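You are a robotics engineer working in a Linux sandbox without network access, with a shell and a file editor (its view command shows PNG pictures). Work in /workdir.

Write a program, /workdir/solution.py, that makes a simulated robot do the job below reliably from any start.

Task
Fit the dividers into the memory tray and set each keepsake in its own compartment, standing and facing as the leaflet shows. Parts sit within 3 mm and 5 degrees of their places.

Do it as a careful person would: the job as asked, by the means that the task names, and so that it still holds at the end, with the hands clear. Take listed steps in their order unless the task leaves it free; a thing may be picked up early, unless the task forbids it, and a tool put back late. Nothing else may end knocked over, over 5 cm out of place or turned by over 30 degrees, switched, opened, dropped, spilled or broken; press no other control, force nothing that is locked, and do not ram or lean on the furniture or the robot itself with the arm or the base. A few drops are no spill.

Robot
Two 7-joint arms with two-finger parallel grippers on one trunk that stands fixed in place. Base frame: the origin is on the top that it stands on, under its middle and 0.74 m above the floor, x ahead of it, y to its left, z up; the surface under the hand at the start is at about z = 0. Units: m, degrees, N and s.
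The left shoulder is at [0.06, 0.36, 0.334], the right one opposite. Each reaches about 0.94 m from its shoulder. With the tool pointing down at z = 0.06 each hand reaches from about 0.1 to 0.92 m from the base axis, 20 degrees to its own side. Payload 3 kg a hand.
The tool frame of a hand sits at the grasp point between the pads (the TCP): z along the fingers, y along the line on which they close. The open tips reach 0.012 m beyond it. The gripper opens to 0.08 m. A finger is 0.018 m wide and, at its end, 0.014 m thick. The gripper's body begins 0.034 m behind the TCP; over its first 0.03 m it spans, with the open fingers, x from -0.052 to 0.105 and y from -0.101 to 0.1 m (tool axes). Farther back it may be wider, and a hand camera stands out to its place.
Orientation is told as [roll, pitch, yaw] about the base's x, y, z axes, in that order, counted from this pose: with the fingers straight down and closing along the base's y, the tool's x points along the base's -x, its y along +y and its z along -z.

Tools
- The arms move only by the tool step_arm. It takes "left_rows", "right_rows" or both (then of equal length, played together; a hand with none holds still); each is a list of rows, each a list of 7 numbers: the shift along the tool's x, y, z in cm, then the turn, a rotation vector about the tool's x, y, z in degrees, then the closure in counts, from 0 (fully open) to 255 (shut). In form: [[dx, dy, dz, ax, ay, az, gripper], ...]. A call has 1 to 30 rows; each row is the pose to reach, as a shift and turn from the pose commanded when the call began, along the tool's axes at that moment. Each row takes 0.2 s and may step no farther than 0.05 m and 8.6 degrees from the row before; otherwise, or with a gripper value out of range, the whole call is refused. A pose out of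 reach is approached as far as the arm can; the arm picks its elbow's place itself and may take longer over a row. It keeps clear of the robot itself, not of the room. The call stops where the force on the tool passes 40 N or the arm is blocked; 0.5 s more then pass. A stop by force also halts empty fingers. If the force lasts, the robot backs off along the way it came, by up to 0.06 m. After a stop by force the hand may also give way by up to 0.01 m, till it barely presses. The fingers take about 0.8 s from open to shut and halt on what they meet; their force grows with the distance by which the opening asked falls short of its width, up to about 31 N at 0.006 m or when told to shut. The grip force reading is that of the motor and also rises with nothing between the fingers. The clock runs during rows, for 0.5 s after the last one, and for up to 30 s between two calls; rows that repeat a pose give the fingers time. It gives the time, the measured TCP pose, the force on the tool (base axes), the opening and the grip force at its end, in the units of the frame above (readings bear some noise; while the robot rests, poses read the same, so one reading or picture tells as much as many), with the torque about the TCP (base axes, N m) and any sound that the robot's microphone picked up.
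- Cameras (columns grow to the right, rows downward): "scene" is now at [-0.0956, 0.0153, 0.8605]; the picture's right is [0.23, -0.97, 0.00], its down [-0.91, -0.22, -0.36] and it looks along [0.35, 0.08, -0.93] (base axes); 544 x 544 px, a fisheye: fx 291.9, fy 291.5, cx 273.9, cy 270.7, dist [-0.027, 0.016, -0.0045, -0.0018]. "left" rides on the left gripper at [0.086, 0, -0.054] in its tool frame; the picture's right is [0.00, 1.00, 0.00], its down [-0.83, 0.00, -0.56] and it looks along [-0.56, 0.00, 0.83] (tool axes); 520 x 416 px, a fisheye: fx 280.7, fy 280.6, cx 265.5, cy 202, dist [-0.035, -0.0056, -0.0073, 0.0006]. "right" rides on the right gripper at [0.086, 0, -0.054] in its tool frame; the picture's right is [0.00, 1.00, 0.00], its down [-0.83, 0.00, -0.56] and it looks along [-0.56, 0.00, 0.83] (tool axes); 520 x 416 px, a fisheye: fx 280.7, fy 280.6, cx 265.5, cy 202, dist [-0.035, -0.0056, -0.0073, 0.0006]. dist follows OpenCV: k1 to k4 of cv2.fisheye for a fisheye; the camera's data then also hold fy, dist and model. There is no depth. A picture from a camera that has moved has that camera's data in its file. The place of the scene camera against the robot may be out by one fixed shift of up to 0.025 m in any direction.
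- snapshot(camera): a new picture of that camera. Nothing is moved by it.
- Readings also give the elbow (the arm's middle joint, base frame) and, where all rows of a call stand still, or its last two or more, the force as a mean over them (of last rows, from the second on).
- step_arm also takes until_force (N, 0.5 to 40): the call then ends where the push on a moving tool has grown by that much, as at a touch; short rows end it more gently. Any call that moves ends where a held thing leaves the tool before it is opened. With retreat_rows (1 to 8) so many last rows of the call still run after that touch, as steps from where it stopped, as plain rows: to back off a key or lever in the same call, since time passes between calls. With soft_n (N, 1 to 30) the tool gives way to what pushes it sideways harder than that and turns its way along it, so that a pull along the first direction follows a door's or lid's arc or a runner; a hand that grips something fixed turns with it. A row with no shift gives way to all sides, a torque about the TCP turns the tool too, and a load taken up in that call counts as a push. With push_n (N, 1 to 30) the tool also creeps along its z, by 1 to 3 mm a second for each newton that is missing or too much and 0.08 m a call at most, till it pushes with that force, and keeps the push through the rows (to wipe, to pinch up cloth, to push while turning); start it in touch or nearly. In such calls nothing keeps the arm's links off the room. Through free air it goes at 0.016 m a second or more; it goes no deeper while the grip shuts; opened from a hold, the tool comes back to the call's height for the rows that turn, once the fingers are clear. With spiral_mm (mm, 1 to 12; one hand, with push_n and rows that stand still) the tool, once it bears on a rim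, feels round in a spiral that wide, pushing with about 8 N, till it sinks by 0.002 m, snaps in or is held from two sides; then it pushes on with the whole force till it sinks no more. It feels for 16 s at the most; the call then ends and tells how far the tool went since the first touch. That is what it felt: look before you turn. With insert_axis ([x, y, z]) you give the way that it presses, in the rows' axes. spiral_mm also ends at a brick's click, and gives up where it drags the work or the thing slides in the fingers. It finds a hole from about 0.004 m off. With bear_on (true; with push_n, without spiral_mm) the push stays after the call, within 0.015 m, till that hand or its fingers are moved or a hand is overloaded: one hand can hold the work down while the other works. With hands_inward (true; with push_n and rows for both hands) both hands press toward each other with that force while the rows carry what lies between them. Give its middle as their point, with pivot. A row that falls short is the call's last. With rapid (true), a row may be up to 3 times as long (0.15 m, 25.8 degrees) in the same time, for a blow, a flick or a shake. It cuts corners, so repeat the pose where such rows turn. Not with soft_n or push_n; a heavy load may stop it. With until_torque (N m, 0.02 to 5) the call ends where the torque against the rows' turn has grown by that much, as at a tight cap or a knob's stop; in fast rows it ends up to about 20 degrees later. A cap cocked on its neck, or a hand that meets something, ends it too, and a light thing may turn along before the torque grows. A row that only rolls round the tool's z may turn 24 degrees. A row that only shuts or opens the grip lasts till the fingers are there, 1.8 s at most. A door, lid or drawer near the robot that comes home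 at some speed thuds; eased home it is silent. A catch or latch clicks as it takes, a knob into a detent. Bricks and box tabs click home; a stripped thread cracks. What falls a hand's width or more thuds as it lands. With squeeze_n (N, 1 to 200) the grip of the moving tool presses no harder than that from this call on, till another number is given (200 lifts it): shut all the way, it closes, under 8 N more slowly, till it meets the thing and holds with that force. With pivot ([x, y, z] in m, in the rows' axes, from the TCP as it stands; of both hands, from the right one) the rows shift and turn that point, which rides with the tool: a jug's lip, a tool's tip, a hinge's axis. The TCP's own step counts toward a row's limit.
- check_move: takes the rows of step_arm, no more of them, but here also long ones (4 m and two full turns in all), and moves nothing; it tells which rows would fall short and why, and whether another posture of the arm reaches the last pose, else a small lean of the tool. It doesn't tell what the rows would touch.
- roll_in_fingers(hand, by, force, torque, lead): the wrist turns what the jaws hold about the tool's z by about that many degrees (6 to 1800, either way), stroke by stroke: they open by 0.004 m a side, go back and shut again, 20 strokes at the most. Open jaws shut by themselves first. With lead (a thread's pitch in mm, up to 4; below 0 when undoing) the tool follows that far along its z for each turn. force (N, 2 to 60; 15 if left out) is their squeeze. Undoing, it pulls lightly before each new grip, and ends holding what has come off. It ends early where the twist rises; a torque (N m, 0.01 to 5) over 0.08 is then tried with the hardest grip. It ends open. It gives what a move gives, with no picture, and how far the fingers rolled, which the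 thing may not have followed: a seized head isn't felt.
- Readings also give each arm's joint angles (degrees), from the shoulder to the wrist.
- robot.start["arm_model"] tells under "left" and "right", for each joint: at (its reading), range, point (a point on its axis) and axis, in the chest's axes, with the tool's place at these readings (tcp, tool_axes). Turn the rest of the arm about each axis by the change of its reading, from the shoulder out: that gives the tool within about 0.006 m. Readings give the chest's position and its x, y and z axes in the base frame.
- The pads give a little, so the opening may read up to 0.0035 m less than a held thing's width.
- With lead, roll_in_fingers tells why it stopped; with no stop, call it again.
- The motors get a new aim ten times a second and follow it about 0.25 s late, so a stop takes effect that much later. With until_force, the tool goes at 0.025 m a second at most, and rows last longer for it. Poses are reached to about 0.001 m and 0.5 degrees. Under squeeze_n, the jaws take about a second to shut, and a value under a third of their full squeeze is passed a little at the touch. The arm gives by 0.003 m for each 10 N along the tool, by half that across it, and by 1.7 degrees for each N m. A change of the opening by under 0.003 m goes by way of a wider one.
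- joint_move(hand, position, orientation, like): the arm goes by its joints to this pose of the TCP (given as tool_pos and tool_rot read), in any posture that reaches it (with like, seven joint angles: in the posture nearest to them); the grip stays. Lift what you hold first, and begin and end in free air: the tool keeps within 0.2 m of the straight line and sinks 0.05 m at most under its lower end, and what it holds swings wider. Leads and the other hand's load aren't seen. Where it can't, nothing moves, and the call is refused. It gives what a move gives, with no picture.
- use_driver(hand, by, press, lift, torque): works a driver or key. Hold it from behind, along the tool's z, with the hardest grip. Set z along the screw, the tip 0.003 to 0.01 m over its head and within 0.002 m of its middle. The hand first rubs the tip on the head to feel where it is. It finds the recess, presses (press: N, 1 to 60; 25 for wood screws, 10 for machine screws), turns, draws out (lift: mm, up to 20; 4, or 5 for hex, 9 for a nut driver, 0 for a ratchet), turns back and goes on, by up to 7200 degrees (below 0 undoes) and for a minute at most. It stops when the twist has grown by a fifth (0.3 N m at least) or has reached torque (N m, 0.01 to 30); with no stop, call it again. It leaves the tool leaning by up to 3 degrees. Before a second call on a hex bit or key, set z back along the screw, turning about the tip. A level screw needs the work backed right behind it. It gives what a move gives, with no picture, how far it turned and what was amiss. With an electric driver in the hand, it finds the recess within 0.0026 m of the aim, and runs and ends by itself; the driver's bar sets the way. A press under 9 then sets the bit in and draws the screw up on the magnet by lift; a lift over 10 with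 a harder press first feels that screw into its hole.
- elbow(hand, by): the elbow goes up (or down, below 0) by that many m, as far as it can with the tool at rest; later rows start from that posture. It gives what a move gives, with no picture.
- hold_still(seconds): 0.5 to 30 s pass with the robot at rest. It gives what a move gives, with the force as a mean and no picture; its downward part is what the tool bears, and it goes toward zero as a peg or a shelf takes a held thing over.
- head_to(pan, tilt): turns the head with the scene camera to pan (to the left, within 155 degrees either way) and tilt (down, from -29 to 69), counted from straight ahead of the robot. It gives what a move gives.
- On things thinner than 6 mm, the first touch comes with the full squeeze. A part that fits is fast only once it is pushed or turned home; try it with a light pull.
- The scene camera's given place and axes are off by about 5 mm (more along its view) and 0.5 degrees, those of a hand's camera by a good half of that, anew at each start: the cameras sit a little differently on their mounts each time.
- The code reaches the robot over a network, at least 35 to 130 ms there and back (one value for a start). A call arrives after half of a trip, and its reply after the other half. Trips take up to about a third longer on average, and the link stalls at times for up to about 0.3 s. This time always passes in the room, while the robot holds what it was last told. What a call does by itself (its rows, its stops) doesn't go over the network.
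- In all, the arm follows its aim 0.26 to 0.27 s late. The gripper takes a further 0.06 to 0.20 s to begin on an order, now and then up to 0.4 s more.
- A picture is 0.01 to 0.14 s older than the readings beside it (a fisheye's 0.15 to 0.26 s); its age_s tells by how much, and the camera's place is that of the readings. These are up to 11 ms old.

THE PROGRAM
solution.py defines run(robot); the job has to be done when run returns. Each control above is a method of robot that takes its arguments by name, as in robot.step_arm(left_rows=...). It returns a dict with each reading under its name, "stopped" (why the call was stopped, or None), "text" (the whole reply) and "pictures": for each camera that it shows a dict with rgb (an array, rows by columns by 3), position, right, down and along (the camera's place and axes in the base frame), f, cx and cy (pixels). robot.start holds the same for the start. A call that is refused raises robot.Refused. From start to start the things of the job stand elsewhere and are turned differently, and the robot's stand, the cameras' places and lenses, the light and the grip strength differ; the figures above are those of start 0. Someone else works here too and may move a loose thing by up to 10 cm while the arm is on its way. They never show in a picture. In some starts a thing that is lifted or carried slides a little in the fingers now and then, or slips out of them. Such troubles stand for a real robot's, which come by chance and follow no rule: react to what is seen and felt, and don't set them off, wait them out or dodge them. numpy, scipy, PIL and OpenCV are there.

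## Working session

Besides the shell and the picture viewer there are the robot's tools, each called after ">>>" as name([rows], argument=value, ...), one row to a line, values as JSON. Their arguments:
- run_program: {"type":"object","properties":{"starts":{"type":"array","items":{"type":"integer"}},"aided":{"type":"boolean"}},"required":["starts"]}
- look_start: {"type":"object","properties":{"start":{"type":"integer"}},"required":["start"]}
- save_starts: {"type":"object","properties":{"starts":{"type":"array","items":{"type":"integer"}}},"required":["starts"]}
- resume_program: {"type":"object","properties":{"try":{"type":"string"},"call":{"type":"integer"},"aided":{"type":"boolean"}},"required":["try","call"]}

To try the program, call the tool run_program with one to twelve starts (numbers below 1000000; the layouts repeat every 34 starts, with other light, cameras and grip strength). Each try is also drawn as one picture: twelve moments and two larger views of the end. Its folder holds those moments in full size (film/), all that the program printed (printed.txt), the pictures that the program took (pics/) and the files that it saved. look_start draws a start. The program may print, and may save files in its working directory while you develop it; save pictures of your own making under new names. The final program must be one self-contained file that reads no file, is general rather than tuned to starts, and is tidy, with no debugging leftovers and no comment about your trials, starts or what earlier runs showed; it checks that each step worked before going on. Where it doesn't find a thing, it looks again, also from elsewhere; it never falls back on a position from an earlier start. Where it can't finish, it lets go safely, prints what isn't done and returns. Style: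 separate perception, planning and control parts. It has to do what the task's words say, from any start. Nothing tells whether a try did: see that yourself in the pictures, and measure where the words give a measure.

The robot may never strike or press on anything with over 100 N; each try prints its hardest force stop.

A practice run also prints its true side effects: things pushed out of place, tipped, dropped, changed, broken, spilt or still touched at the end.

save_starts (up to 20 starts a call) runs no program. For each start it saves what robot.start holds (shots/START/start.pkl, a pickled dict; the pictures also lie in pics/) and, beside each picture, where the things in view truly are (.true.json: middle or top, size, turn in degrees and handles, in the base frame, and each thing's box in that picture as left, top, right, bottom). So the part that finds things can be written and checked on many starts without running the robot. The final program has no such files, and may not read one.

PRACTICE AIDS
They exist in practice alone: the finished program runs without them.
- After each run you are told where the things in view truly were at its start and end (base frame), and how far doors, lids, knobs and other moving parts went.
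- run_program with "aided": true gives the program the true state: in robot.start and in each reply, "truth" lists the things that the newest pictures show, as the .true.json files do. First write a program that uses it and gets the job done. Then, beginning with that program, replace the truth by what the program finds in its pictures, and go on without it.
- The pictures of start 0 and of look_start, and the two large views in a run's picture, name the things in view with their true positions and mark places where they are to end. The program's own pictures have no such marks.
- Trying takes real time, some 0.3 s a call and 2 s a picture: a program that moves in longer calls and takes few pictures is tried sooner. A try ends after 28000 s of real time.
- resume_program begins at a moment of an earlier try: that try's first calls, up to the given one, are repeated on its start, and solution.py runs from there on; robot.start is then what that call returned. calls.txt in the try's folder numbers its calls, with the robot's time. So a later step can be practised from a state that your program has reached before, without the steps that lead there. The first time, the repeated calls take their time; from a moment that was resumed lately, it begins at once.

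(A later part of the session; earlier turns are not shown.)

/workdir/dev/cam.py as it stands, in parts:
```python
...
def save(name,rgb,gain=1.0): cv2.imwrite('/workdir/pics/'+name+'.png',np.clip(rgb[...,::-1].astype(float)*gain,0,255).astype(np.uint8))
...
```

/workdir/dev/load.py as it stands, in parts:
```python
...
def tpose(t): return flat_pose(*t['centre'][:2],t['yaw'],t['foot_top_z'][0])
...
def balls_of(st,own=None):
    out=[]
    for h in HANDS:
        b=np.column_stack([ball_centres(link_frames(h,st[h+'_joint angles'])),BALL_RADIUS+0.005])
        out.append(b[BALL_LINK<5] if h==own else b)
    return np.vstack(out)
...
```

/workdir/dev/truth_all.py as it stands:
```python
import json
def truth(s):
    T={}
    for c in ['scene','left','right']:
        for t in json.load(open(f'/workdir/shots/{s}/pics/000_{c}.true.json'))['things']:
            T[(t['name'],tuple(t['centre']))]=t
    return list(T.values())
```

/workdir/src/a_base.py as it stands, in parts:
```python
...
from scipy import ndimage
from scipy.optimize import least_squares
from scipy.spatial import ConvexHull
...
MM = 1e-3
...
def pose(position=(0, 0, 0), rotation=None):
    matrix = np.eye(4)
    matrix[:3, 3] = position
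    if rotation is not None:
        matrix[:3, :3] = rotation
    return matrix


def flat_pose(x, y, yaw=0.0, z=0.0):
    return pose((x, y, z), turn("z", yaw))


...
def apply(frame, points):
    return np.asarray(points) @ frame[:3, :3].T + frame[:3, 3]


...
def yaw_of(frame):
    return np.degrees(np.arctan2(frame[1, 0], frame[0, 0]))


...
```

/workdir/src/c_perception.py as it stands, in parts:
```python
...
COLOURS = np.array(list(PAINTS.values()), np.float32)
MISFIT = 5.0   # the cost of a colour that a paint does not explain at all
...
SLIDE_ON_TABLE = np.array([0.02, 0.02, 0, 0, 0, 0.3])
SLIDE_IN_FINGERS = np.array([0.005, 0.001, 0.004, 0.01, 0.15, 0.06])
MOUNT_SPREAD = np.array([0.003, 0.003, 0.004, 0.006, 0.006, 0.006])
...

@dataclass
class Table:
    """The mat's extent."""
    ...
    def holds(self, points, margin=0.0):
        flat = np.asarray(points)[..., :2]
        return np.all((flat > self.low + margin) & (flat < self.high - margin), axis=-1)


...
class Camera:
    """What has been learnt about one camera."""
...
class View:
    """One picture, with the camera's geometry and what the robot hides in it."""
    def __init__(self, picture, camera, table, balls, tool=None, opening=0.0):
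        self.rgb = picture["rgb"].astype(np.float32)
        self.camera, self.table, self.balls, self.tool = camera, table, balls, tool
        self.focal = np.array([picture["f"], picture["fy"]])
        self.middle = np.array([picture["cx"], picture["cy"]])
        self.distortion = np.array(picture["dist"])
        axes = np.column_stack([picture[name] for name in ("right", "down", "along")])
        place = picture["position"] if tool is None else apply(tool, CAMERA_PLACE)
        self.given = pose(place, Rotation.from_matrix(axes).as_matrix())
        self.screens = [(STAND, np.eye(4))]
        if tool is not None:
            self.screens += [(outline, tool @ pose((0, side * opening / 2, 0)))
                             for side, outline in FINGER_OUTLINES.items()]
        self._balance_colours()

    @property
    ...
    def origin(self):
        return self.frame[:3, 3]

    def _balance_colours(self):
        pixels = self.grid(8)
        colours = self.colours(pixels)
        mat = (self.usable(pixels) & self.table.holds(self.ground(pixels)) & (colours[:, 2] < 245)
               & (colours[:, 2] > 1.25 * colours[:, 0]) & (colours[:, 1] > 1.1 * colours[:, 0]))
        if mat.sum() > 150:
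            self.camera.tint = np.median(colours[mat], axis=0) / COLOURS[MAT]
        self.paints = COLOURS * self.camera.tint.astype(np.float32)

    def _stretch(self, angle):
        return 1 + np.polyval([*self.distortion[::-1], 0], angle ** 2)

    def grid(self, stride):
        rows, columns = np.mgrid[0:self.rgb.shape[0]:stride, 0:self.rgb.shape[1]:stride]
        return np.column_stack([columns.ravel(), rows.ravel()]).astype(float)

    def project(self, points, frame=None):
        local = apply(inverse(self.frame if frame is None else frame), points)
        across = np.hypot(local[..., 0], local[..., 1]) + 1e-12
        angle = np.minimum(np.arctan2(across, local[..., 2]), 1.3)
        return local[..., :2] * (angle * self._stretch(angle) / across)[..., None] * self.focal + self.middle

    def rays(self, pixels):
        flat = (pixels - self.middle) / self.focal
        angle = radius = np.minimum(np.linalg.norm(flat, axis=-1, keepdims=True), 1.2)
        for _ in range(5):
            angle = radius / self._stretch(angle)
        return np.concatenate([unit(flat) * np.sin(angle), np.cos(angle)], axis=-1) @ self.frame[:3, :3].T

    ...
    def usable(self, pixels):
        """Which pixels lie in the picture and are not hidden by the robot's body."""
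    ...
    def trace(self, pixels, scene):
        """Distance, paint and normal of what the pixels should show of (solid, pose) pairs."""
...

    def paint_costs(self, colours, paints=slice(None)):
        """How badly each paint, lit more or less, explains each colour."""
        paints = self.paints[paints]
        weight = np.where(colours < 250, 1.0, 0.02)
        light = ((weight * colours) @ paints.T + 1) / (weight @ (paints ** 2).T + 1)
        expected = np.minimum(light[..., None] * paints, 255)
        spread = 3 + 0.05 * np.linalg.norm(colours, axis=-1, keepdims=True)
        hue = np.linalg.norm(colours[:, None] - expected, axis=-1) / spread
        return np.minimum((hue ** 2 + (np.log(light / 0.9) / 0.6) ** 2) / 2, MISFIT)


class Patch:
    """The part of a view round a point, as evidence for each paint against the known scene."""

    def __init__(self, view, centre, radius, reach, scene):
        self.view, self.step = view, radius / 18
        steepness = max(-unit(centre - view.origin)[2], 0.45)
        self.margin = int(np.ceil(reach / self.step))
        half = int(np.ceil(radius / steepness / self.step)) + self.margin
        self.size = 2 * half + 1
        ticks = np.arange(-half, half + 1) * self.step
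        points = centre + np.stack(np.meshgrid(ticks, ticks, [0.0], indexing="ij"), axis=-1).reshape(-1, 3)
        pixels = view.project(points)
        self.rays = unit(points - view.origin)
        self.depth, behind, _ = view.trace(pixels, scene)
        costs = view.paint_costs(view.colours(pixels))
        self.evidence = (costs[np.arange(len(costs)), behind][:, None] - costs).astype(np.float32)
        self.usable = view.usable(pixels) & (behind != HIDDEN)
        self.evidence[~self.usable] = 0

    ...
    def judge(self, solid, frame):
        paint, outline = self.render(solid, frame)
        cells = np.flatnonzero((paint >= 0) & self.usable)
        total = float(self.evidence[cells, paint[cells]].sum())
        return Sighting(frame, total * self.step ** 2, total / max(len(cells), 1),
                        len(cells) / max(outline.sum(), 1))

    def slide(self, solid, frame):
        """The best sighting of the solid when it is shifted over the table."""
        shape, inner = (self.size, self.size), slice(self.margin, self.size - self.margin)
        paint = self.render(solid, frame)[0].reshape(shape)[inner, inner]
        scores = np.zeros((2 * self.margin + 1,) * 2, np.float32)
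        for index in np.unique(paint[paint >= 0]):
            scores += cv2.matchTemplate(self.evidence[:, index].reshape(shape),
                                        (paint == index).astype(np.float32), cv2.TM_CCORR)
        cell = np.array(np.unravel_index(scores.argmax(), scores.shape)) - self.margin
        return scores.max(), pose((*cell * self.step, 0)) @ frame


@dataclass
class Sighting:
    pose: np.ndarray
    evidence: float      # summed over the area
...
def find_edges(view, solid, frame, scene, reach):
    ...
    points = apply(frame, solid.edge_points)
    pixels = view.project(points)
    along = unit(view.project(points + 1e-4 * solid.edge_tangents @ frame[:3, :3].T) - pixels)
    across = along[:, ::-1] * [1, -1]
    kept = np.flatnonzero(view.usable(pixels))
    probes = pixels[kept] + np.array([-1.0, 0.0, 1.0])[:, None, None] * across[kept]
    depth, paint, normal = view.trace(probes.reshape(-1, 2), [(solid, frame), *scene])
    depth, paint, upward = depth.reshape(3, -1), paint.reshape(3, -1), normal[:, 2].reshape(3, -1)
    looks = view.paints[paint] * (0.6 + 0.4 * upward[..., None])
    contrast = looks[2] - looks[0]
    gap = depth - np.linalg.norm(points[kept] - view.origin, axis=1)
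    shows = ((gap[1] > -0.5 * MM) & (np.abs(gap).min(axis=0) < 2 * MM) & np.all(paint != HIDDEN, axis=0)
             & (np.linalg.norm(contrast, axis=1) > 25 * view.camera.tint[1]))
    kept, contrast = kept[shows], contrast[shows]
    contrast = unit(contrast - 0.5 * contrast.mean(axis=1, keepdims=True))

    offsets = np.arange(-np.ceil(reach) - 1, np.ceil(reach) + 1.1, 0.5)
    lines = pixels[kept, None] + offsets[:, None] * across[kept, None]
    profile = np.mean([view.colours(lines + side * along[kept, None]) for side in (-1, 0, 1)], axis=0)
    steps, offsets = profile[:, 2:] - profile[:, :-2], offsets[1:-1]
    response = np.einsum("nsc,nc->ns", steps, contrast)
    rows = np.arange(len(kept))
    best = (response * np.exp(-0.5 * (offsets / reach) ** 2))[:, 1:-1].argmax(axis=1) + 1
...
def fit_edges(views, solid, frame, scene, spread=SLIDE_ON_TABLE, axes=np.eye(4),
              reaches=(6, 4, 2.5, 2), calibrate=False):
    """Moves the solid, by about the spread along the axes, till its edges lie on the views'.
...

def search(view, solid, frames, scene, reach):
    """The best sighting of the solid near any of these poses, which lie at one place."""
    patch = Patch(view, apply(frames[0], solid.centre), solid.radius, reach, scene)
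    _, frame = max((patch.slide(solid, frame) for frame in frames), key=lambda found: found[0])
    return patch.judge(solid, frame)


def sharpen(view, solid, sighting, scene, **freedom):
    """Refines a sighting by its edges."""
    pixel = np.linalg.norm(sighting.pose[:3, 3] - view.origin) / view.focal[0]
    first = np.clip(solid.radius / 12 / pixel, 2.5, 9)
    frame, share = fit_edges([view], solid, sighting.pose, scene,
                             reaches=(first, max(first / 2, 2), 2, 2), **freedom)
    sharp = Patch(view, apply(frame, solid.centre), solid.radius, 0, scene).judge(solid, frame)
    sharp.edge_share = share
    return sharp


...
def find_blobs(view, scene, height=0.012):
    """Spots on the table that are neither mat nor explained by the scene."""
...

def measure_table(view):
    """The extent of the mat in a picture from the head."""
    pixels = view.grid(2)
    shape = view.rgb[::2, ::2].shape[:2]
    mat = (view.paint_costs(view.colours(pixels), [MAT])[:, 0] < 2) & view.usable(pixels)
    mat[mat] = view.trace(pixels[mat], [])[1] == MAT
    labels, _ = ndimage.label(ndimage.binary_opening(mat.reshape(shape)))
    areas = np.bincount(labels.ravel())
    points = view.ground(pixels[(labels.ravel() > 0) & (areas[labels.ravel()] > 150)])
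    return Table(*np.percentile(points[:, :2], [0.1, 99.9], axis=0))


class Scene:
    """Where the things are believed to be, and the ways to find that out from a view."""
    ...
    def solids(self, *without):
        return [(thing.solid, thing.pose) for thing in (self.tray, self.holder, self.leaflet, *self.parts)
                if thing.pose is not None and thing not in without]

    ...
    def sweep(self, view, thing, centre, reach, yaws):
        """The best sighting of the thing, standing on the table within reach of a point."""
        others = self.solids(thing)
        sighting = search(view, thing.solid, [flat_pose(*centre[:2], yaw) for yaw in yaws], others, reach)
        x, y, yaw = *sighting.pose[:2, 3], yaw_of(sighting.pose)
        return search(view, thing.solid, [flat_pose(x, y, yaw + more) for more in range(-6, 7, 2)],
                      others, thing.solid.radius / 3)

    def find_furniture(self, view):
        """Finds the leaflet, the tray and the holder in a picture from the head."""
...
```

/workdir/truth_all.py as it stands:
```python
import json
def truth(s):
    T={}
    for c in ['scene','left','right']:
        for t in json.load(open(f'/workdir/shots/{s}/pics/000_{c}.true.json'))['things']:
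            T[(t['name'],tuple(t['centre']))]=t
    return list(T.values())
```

View /workdir/pics/m.png

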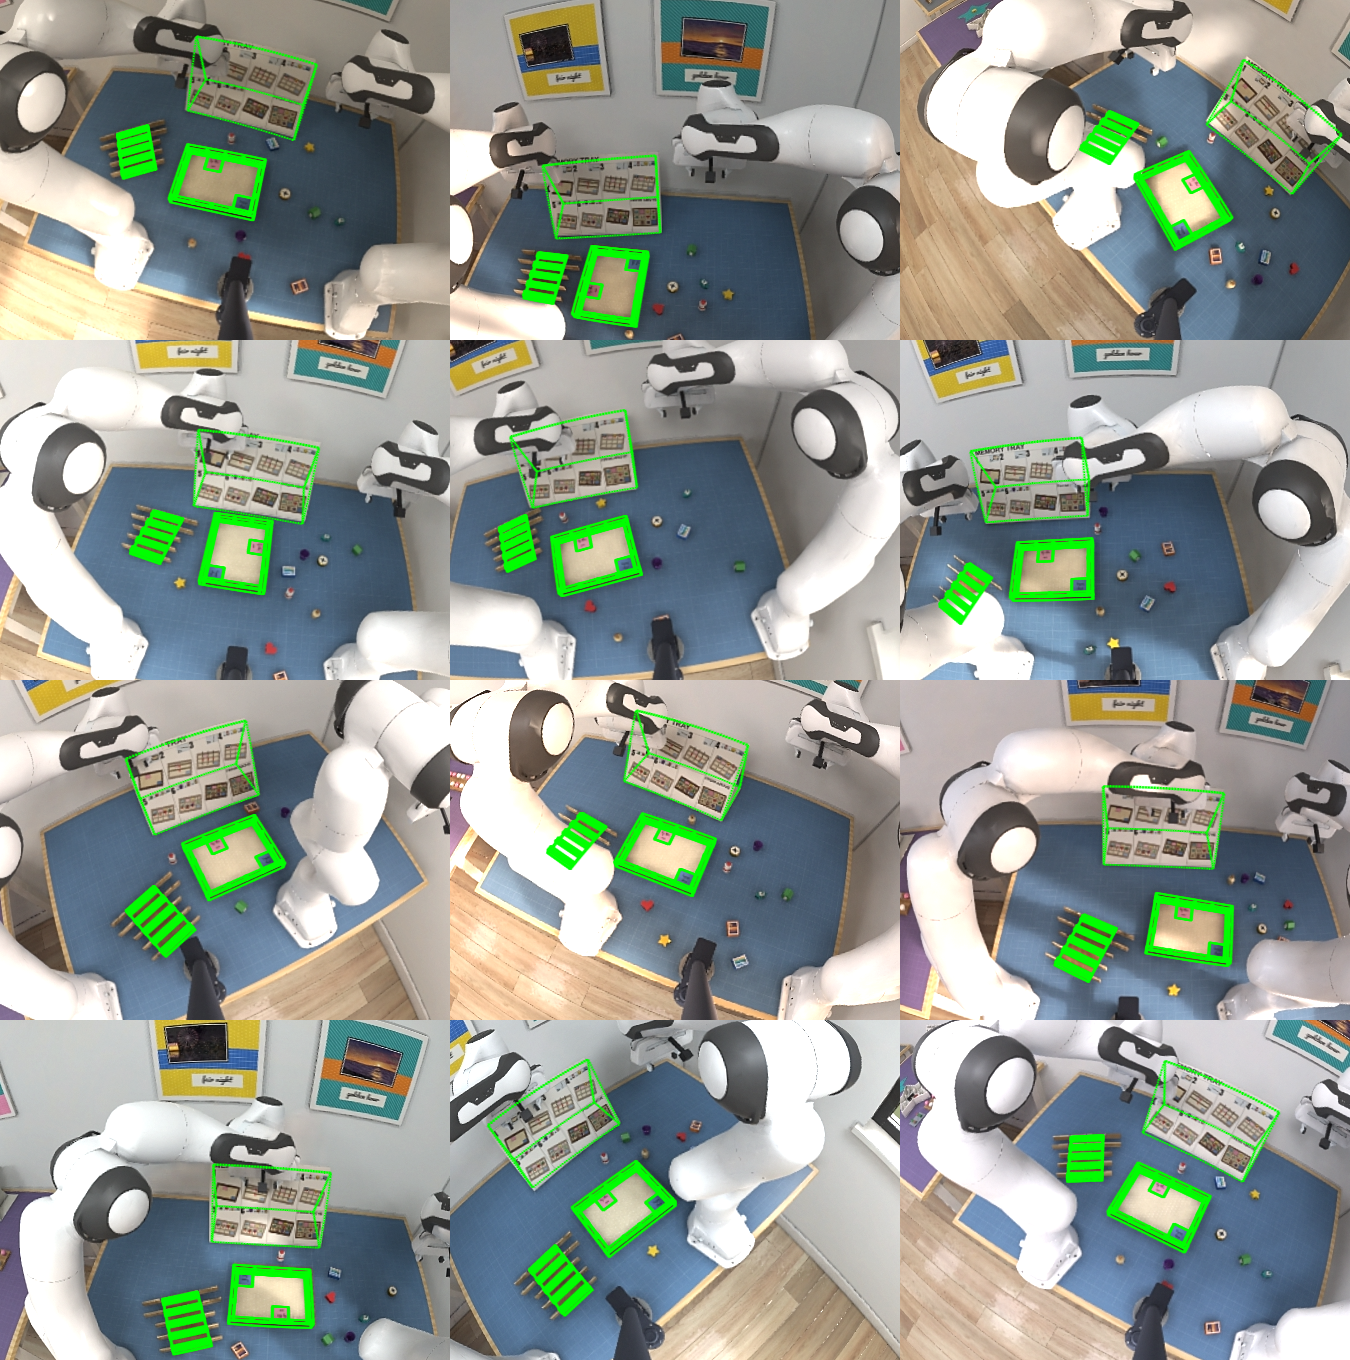

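```bash
cd /workdir; cat >> src/c_perception.py <<'E'

    def find_dividers(self, view):
        """Tells the long dividers in the holder from the short ones."""
        def length_gain(seat):
            patch = Patch(view, apply(seat, LONG_DIVIDER.centre), 0.05, 0.09, self.solids(*dividers))
            return patch.judge(LONG_DIVIDER, seat).evidence - patch.judge(SHORT_DIVIDER, seat).evidence

        dividers = [part for part in self.parts if part.is_divider]
        seats = [self.holder.pose @ flat_pose(0, y * MM, 0, GROOVE_FLOOR * MM) for y in GROOVES]
        for divider, seat in zip(dividers, sorted(seats, key=length_gain, reverse=True)):
            divider.pose = seat

    def align_head(self, view):
        """Corrects the place of the head's camera by the tray, as the hands have measured it."""
        for _ in range(2):
            seen = self.sweep(view, self.tray, self.tray.pose[:3, 3], 0.04, [yaw_of(self.tray.pose)]).pose
            seen, _ = fit_edges([view], TRAY, seen, self.solids(self.tray), SLIDE_IN_SPACE, reaches=(3, 2, 2))
            view.camera.shift += self.tray.pose[:3, 3] - seen[:3, 3]

    def survey(self, view):
        """Names the spots on the table, and so finds the loose keepsakes that the view shows."""
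        loose = [part for part in self.parts if not part.fitted and not part.is_divider]
        others = self.solids(*loose)
        blobs = find_blobs(view, others)
        sightings = [[search(view, part.solid, [flat_pose(*blob.centre[:2], yaw)
                                                for yaw in range(0, part.period, 24)], others, 0.014)
                      for part in loose] for blob in blobs]
        self.dbg = blobs, sightings
        if blobs:
            evidence = np.array([[max(sighting.evidence, 0) for sighting in row] for row in sightings])
            for row, column in zip(*linear_sum_assignment(evidence, maximize=True)):
                if sightings[row][column].clarity > 0.15:
                    loose[column].pose = sightings[row][column].pose
E
sed -i 's/^from scipy.optimize import least_squares/from scipy.optimize import least_squares, linear_sum_assignment/' src/a_base.py
sed -i 's/^SLIDE_IN_FINGERS = /SLIDE_IN_SPACE = np.array([0.02, 0.02, 0.006, 0, 0, 0.02])\nSLIDE_IN_FINGERS = /' src/c_perception.py
cat >> dev/load.py <<'E'
NAMES={'beach photo':'beach photo block','star':'yellow star','lighthouse':'toy lighthouse','boat':'toy boat','compass':'brass compass','heart':'heart keepsake','beach hut':'toy beach hut','sand bottle':'sand bottle','sunset photo':'sunset photo block','pail':'toy pail','long divider':'long divider','short divider':'short divider','tray':'memory tray','leaflet':'tray leaflet'}
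E
cat > dev/t_surv.py <<'E'
exec(open('/workdir/dev/load.py').read())
for s in map(int,sys.argv[1:]):
    st=pickle.load(open(f'shots/{s}/start.pkl','rb'))
    sc=Scene(); cam=Camera(); v=View(st['pictures']['scene'],cam,sc.table,balls_of(st))
    sc.table=v.table=measure_table(v); T=truth(s)
    sc.tray.pose=tpose([x for x in T if x['name']=='memory tray'][0]); sc.align_head(v); sc.table=v.table=measure_table(v)
    sc.find_furniture(v); sc.find_dividers(v); t=time.time(); sc.survey(v); t=time.time()-t
    out=[]; errs=[]
    for p in sc.parts:
        tt=[x for x in T if x['name']==NAMES[p.name]]
        if not tt: out.append(f'[{p.name} no truth {None if p.pose is None else p.pose[:2,3].round(2)}]'); continue
        if p.pose is None:
            c=np.array([tt[0]['centre']]); px=v.project(c); vis=v.usable(px)[0] and v.trace(px,[])[1][0]==MAT
            out.append(f'{p.name} '+('MISSING' if vis else 'hid')); continue
        e=min(np.linalg.norm(p.pose[:2,3]-x['centre'][:2]) for x in tt)*1000
        if e>15: out.append(f'{p.name} WRONG {e:.0f}')
        else: errs.append(e)
    print(s,(cam.shift*1000).round(),len(sc.dbg[0]),f'{max(errs):.0f}',*out,round(t,1))
E
python dev/t_surv.py $(seq 0 19) > /tmp/a.txt & python dev/t_surv.py $(seq 20 39) > /tmp/b.txt; wait; cat /tmp/a.txt /tmp/b.txt
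```

```text
0 [  4.  -7. -13.] 14 3 beach photo WRONG 531 boat WRONG 608 [heart no truth [ 0.09 -0.01]] 18.7
1 [ -1. -11. -22.] 13 4 beach photo WRONG 308 boat WRONG 392 17.3
2 [  7.   4. -13.] 13 3 beach photo WRONG 498 boat WRONG 280 16.6
3 [ -0.  -5. -15.] 12 3 beach photo WRONG 706 lighthouse WRONG 587 boat WRONG 349 16.0
4 [  4.  -9. -29.] 14 2 beach photo WRONG 562 boat WRONG 309 19.4
5 [  4.  -7. -13.] 11 2 beach photo WRONG 641 boat WRONG 555 15.7
6 [ 2.  3. -9.] 14 5 beach photo WRONG 501 19.6
7 [ -4. -11. -16.] 12 3 beach photo WRONG 670 boat WRONG 568 17.6
8 [ -1.   5. -17.] 15 4 beach photo WRONG 524 boat WRONG 548 23.0
9 [-3. -3. -8.] 12 2 beach photo WRONG 95 boat WRONG 538 18.5
10 [  1. -16. -10.] 10 5 beach photo WRONG 499 boat MISSING compass WRONG 233 16.4
11 [  7.  -1. -16.] 11 3 beach photo WRONG 511 boat WRONG 486 [sunset photo no truth [ 0.09 -0.  ]] 16.8
12 [ 2.  5. -6.] 11 2 beach photo WRONG 584 boat WRONG 244 16.1
13 [-0. -4. -6.] 13 6 beach photo WRONG 467 lighthouse WRONG 794 boat WRONG 466 20.0
14 [ 5. -5. -2.] 13 4 beach photo WRONG 233 boat WRONG 552 19.0
15 [ 1.  2. -9.] 15 3 beach photo WRONG 269 boat WRONG 187 22.2
16 [ -6.   8. -15.] 7 3 beach photo WRONG 368 star hid lighthouse WRONG 374 boat hid compass WRONG 727 heart hid sand bottle WRONG 571 11.1
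17 [ 3.  2. -9.] 14 2 beach photo WRONG 346 boat WRONG 413 22.5
18 [ 3.  0. -0.] 15 2 beach photo WRONG 695 boat WRONG 179 23.4
19 [-3. -2. -3.] 13 4 short divider WRONG 45 short divider WRONG 87 beach photo WRONG 400 boat WRONG 287 18.6
20 [  2.  -7. -14.] 15 5 beach photo WRONG 287 boat WRONG 455 20.0
21 [  2.  -1. -11.] 14 4 beach photo WRONG 522 boat WRONG 454 19.3
22 [ -6.  -3. -21.] 13 5 beach photo WRONG 708 boat WRONG 807 17.2
23 [-2.  1. -8.] 13 3 beach photo WRONG 99 boat WRONG 222 17.5
24 [-9.  2. -3.] 13 6 beach photo WRONG 121 boat WRONG 639 18.0
25 [  1.   2. -14.] 10 4 beach photo WRONG 492 lighthouse WRONG 828 boat MISSING sunset photo WRONG 319 14.6
26 [ -4.  -3. -16.] 12 5 beach photo WRONG 346 boat WRONG 724 17.0
27 [ -4.   1. -29.] 14 4 beach photo WRONG 742 boat WRONG 280 sand bottle WRONG 967 20.5
28 [-3. -8. -9.] 14 2 beach photo WRONG 425 boat WRONG 517 21.4
29 [ -5. -13. -14.] 14 3 beach photo WRONG 269 boat WRONG 659 21.4
30 [  6.   0. -17.] 12 3 beach photo WRONG 299 boat WRONG 523 18.6
31 [ 1.  8. -9.] 13 5 beach photo WRONG 363 boat WRONG 978 20.1
32 [-14.   7. -16.] 11 3 beach photo WRONG 836 boat WRONG 238 compass WRONG 289 18.7
33 [  4.  -9. -16.] 12 3 beach photo WRONG 335 boat WRONG 896 17.4
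34 [ 3. -0. -8.] 13 3 beach photo WRONG 555 boat WRONG 225 [heart no truth None] 19.0
35 [ 2. -3. -4.] 12 4 beach photo WRONG 276 boat WRONG 475 17.2
36 [ 7. -5. -6.] 16 3 beach photo WRONG 498 boat WRONG 277 24.5
37 [ -6.  -3. -13.] 12 5 beach photo WRONG 882 boat WRONG 760 18.1
38 [-11.   6. -14.] 11 4 beach photo WRONG 282 boat WRONG 421 16.6
39 [  4.  -4. -18.] 14 3 beach photo WRONG 619 15.6
```

```bash
cd /workdir; cat > dev/t_look.py <<'E'
exec(open('/workdir/dev/load.py').read())
ims=[]
for s in (0,1,2,3,10,16,25,27):
    st=pickle.load(open(f'shots/{s}/start.pkl','rb'))
    sc=Scene(); cam=Camera(); v=View(st['pictures']['scene'],cam,sc.table,balls_of(st))
    sc.table=v.table=measure_table(v); T=truth(s)
    sc.tray.pose=tpose([x for x in T if x['name']=='memory tray'][0]); sc.align_head(v)
    row=[]
    for n in ['beach photo block','toy boat','toy lighthouse','brass compass','sand bottle','toy pail','toy beach hut','sunset photo block']:
        tt=[x for x in T if x['name']==n]
        if not tt: row.append(np.zeros((128,128,3),np.uint8)); continue
        c=v.project(np.array(tt[0]['centre'])).round().astype(int)
        row.append(cv2.resize((v.rgb[c[1]-16:c[1]+16,c[0]-16:c[0]+16]/cam.tint*1.4).clip(0,255).astype(np.uint8),None,fx=4,fy=4,interpolation=0))
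    ims.append(np.hstack(row))
save('m',np.vstack(ims))
E
python dev/t_look.py
```

```text
(no output)
```

View /workdir/pics/m.png

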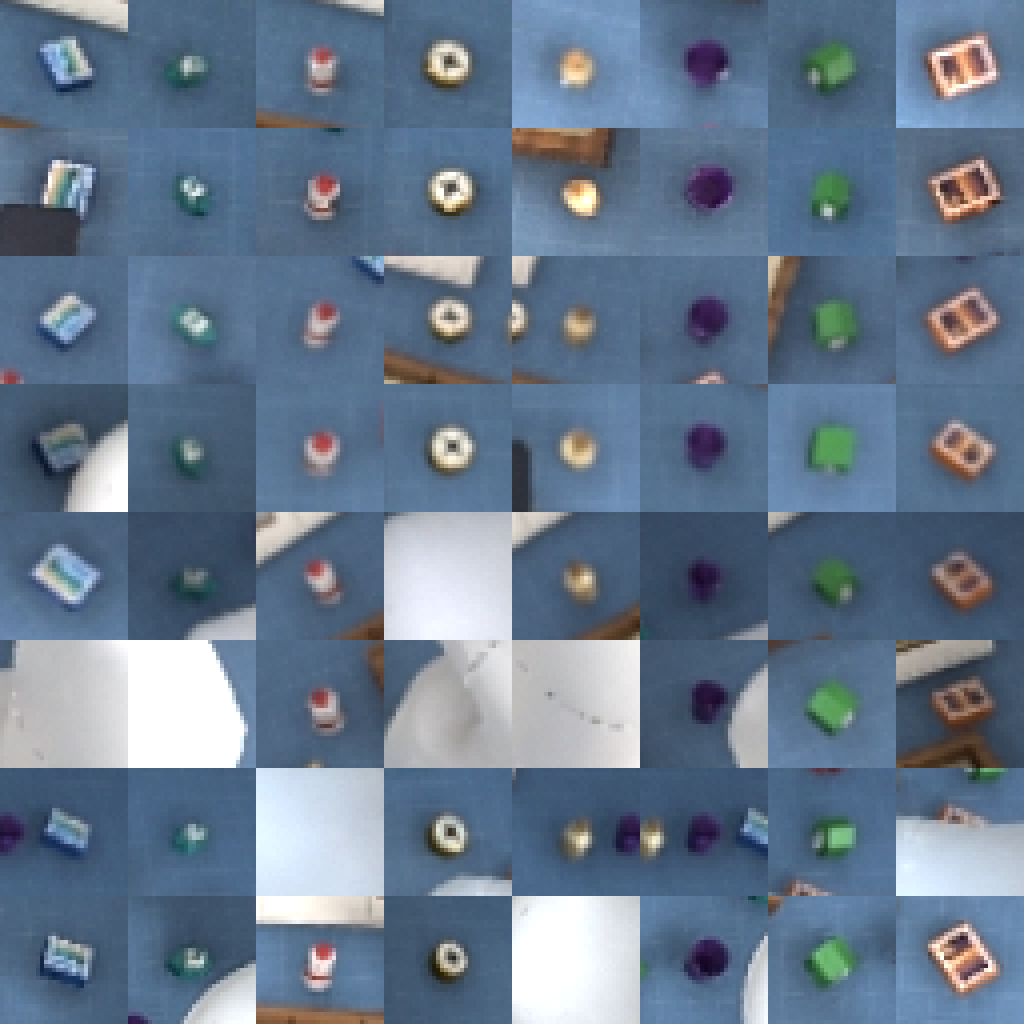

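```bash
cd /workdir; python - <<'E'
s=open('src/c_perception.py').read()
a=s.index('    def _balance_colours'); b=s.index('    def _stretch')
s=s[:a]+'''    def _measure_light(self):
        """The light at each pixel, as told by the mat round it."""
        stride = int(np.clip(0.005 * self.focal[0] / self.origin[2], 2, 8))
        pixels, seen = self.grid(stride), self.rgb[::stride, ::stride]
        red, green, blue = np.moveaxis(seen, -1, 0)
        mat = (blue < 250) & (blue > 1.25 * red) & (green > 1.08 * red) & (blue > 1.05 * green)
        mat &= (self.usable(pixels) & self.table.holds(self.ground(pixels))).reshape(mat.shape)
        if mat.sum() > 150:
            self.camera.tint = np.median(seen[mat], axis=0) / COLOURS[MAT]
        weight = mat[..., None].astype(np.float32).repeat(3, axis=-1)
        nearby = ((cv2.GaussianBlur(weight * seen, (0, 0), 8) + 0.02 * self.camera.tint * COLOURS[MAT])
                  / (cv2.GaussianBlur(weight, (0, 0), 8) + 0.02))
        even = cv2.medianBlur(np.where(weight > 0, seen, nearby).round().astype(np.uint8), 17)
        return cv2.resize(even, self.rgb.shape[1::-1]).clip(1) / COLOURS[MAT]

'''+s[b:]
s=s.replace('        self._balance_colours()\n','        self.light = self._measure_light()\n')
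a=s.index('    def paint_costs'); b=s.index('class Patch')
s=s[:a]+'''    def paint_costs(self, pixels, paints=slice(None)):
        """How badly each paint, lit more or less, explains each pixel's colour."""
        colours = self.colours(pixels)
        columns, rows = np.clip(pixels.astype(int), 0, np.array(self.rgb.shape[1::-1]) - 1).T
        lit = COLOURS[paints] * self.light[rows, columns, None]
        weighted = lit * np.where(colours < 250, 1, 0.02)[:, None]
        gain = (np.einsum("npc,nc->np", weighted, colours) + 1) / (np.einsum("npc,npc->np", weighted, lit) + 1)
        hue = np.linalg.norm(colours[:, None] - np.minimum(gain[..., None] * lit, 255), axis=-1)
        hue /= 3 + 0.05 * np.linalg.norm(colours, axis=-1, keepdims=True)
        is_mat = np.arange(len(COLOURS))[paints] == MAT
        shade = np.where(is_mat, np.log(gain) / np.where(gain > 1, 0.18, 0.4), np.log(gain / 0.9) / 0.6)
        return np.minimum(((hue * np.where(is_mat, 1.8, 1)) ** 2 + shade ** 2) / 2, MISFIT)


'''+s[b:]
s=s.replace('view.paints[paint] * (0.6','COLOURS[paint] * (0.6').replace("> 25 * view.camera.tint[1]))","> 25))")
s=s.replace("    kept, contrast = kept[shows], contrast[shows]\n","    kept, contrast = kept[shows], contrast[shows] * view.camera.tint\n")
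s=s.replace('costs = view.paint_costs(view.colours(pixels))','costs = view.paint_costs(pixels)')
s=s.replace('self.view, self.step = view, radius / 18','self.view, self.step = view, max(radius / 18, 0.7 * view.pixel_size(centre))')
s=s.replace('''    def grid(self, stride):''','''    def pixel_size(self, point):
        return np.linalg.norm(point - self.origin) / self.focal[0]

    def grid(self, stride):''')
s=s.replace('''    pixel = np.linalg.norm(sighting.pose[:3, 3] - view.origin) / view.focal[0]
    first = np.clip(solid.radius / 12 / pixel, 2.5, 9)''','''    first = np.clip(solid.radius / 12 / view.pixel_size(sighting.pose[:3, 3]), 2.5, 9)''')
a=s.index('def search('); b=s.index('def sharpen')
s=s[:a]+'''def search(view, solid, frames, scene, reach):
    """The best sighting of the solid near any of these poses, which lie at one place."""
    return Patch(view, apply(frames[0], solid.centre), solid.radius, reach, scene).best(solid, frames)


'''+s[b:]
s=s.replace('''        return scores.max(), pose((*cell * self.step, 0)) @ frame
''','''        return scores.max(), pose((*cell * self.step, 0)) @ frame

    def best(self, solid, frames):
        _, frame = max((self.slide(solid, frame) for frame in frames), key=lambda found: found[0])
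        return self.judge(solid, frame)
''')
a=s.index('@dataclass\nclass Blob'); b=s.index('def measure_table')
s=s[:a]+'''def find_spots(view, scene, height=0.012):
    """The middles of spots on the table that are neither mat nor explained by the scene."""
    stride = 1 if view.tool is None else 2
    pixels, shape = view.grid(stride), view.rgb[::stride, ::stride].shape[:2]
    ground = view.ground(pixels, height)
    odd = view.table.holds(view.ground(pixels), 0.015) & (-view.rays(pixels)[:, 2] > 0.45)
    odd[odd] = view.paint_costs(pixels[odd], [MAT])[:, 0] > 0.7 * MISFIT
    known = np.zeros_like(odd)
    known[odd] = ~view.usable(pixels[odd]) | (view.trace(pixels[odd], scene)[1] != MAT)
    odd = odd.reshape(shape) & ~ndimage.binary_dilation(known.reshape(shape), iterations=2)
    labels, count = ndimage.label(ndimage.binary_opening(ndimage.binary_closing(odd), np.ones((2, 2))))
    spots = []
    for label in 1 + np.flatnonzero(np.bincount(labels.ravel(), minlength=count + 1)[1:] >= 12):
        points = ground[labels.ravel() == label]
        if len(points) * (stride * view.pixel_size(points.mean(axis=0))) ** 2 > 1.2e-4:
            spots.append(points.mean(axis=0))
    return spots


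'''+s[b:]
s=s.replace("view.paint_costs(view.colours(pixels), [MAT])[:, 0] < 2)","view.paint_costs(pixels, [MAT])[:, 0] < 3)")
a=s.index('        blobs = find_blobs(view, others)')
s=s[:a]+'''        sightings = []
        for spot in find_spots(view, others):
            patch = Patch(view, spot, 0.034, 0.014, others)
            sightings.append([patch.best(part.solid, [flat_pose(*spot[:2], yaw) for yaw in range(0, part.period, 24)])
                              for part in loose])
        self.dbg = sightings
        if sightings:
            evidence = np.array([[max(sighting.evidence, 0) for sighting in row] for row in sightings])
            for row, column in zip(*linear_sum_assignment(evidence, maximize=True)):
                if sightings[row][column].clarity > 0.15:
                    loose[column].pose = sightings[row][column].pose
                    loose[column].dbg = sightings[row][column]
'''
open('src/c_perception.py','w').write(s)
s=open('dev/t_surv.py').read()
s=s.replace("len(sc.dbg[0])","len(sc.dbg)").replace("out.append(f'{p.name} WRONG {e:.0f}')","out.append(f'{p.name} WRONG {e:.0f}'+('' if p.is_divider else f' {p.pose[:2,3].round(2)} c{p.dbg.clarity:.1f} v{p.dbg.visible:.1f}'))")
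s=s.replace("else: errs.append(e)","else: errs.append(e); cl.append(9 if p.is_divider else p.dbg.clarity)").replace("errs=[]","errs=[]; cl=[]").replace("f'{max(errs):.0f}'","f'{max(errs):.0f} c{min(cl):.1f}'")
open('dev/t_surv.py','w').write(s)
E
python dev/t_surv.py $(seq 0 19) > /tmp/a.txt & python dev/t_surv.py $(seq 20 39) > /tmp/b.txt; wait; cat /tmp/a.txt /tmp/b.txt
```

```text
0 [  4.  -7. -13.] 12 5 c2.0 [heart no truth [ 0.09 -0.01]] 4.4
1 [ -1. -11. -22.] 12 5 c1.2 4.2
2 [  7.   4. -13.] 12 3 c1.6 4.5
3 [ -0.  -5. -15.] 13 3 c1.3 lighthouse WRONG 586 [0.25 0.52] c3.3 v0.7 5.6
4 [  4.  -9. -29.] 12 3 c1.8 5.0
5 [  4.  -7. -13.] 12 3 c2.3 4.6
6 [ 2.  3. -9.] 14 5 c2.3 lighthouse WRONG 399 [0.63 0.67] c3.1 v0.8 5.3
7 [ -4. -11. -16.] 13 3 c2.3 5.5
8 [ -1.   5. -17.] 14 4 c2.2 lighthouse WRONG 578 [ 0.74 -0.49] c3.0 v0.8 5.2
9 [-3. -3. -8.] 13 3 c1.4 lighthouse WRONG 655 [ 0.73 -0.18] c2.4 v0.8 4.2
10 [  1. -16.  -9.] 11 5 c1.4 compass WRONG 231 [ 0.06 -0.28] c2.3 v0.7 3.0
11 [  7.  -1. -16.] 12 3 c1.7 [sunset photo no truth [0.09 0.  ]] 3.4
12 [ 2.  5. -6.] 12 3 c2.0 4.2
13 [-0. -4. -6.] 14 7 c1.5 lighthouse WRONG 789 [0.74 0.54] c3.1 v0.9 4.4
14 [ 5. -5. -2.] 13 4 c1.3 4.5
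15 [ 1.  2. -9.] 14 4 c1.5 boat WRONG 640 [0.72 0.  ] c1.3 v0.9 3.6
16 [ -6.   8. -15.] 6 3 c2.9 beach photo WRONG 459 [ 0.05 -0.29] c1.3 v0.4 star hid boat hid compass WRONG 725 [0.06 0.28] c2.3 v0.8 heart hid sand bottle hid 2.7
17 [ 3.  2. -9.] 12 4 c1.6 3.5
18 [ 3.  0. -0.] 13 3 c1.7 4.2
19 [-3. -2. -3.] 13 4 c1.5 short divider WRONG 45 short divider WRONG 87 4.2
20 [  2.  -7. -14.] 14 5 c2.0 4.9
21 [  2.  -1. -10.] 14 4 c1.8 lighthouse WRONG 415 [0.73 0.35] c2.7 v0.9 4.8
22 [ -6.  -3. -21.] 13 4 c1.8 5.2
23 [-2.  1. -8.] 13 3 c1.7 4.9
24 [-9.  2. -3.] 13 7 c1.8 4.5
25 [  1.   2. -14.] 11 5 c2.1 lighthouse WRONG 284 [ 0.06 -0.28] c3.3 v0.6 sunset photo WRONG 844 [0.06 0.28] c1.3 v0.5 4.4
26 [ -4.  -3. -16.] 13 6 c2.1 lighthouse WRONG 487 [ 0.72 -0.43] c2.7 v0.8 5.6
27 [ -4.   1. -29.] 11 4 c2.2 lighthouse WRONG 615 [0.06 0.28] c3.1 v0.8 sand bottle WRONG 486 [ 0.53 -0.13] c2.4 v1.0 4.4
28 [-3. -8. -9.] 12 3 c1.8 3.4
29 [ -5. -13. -14.] 12 3 c2.1 2.7
30 [  6.   0. -17.] 12 3 c1.5 3.5
31 [ 1.  8. -9.] 13 3 c2.5 3.9
32 [-14.   7. -16.] 10 3 c2.5 beach photo WRONG 388 [-0.   -0.77] c1.2 v0.6 boat WRONG 722 [0.05 0.28] c1.1 v0.9 compass WRONG 392 [ 0.05 -0.28] c2.1 v0.7 3.6
33 [  4.  -9. -16.] 13 2 c1.9 4.3
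34 [ 3. -0. -8.] 12 2 c2.1 [heart no truth [0.1 0. ]] 3.5
35 [ 2. -3. -4.] 12 4 c1.4 3.9
36 [ 7. -5. -6.] 13 3 c2.1 3.8
37 [ -6.  -3. -13.] 12 5 c1.9 3.7
38 [-11.   6. -14.] 12 4 c1.6 4.4
39 [  4.  -4. -18.] 12 3 c2.8 2.6
```

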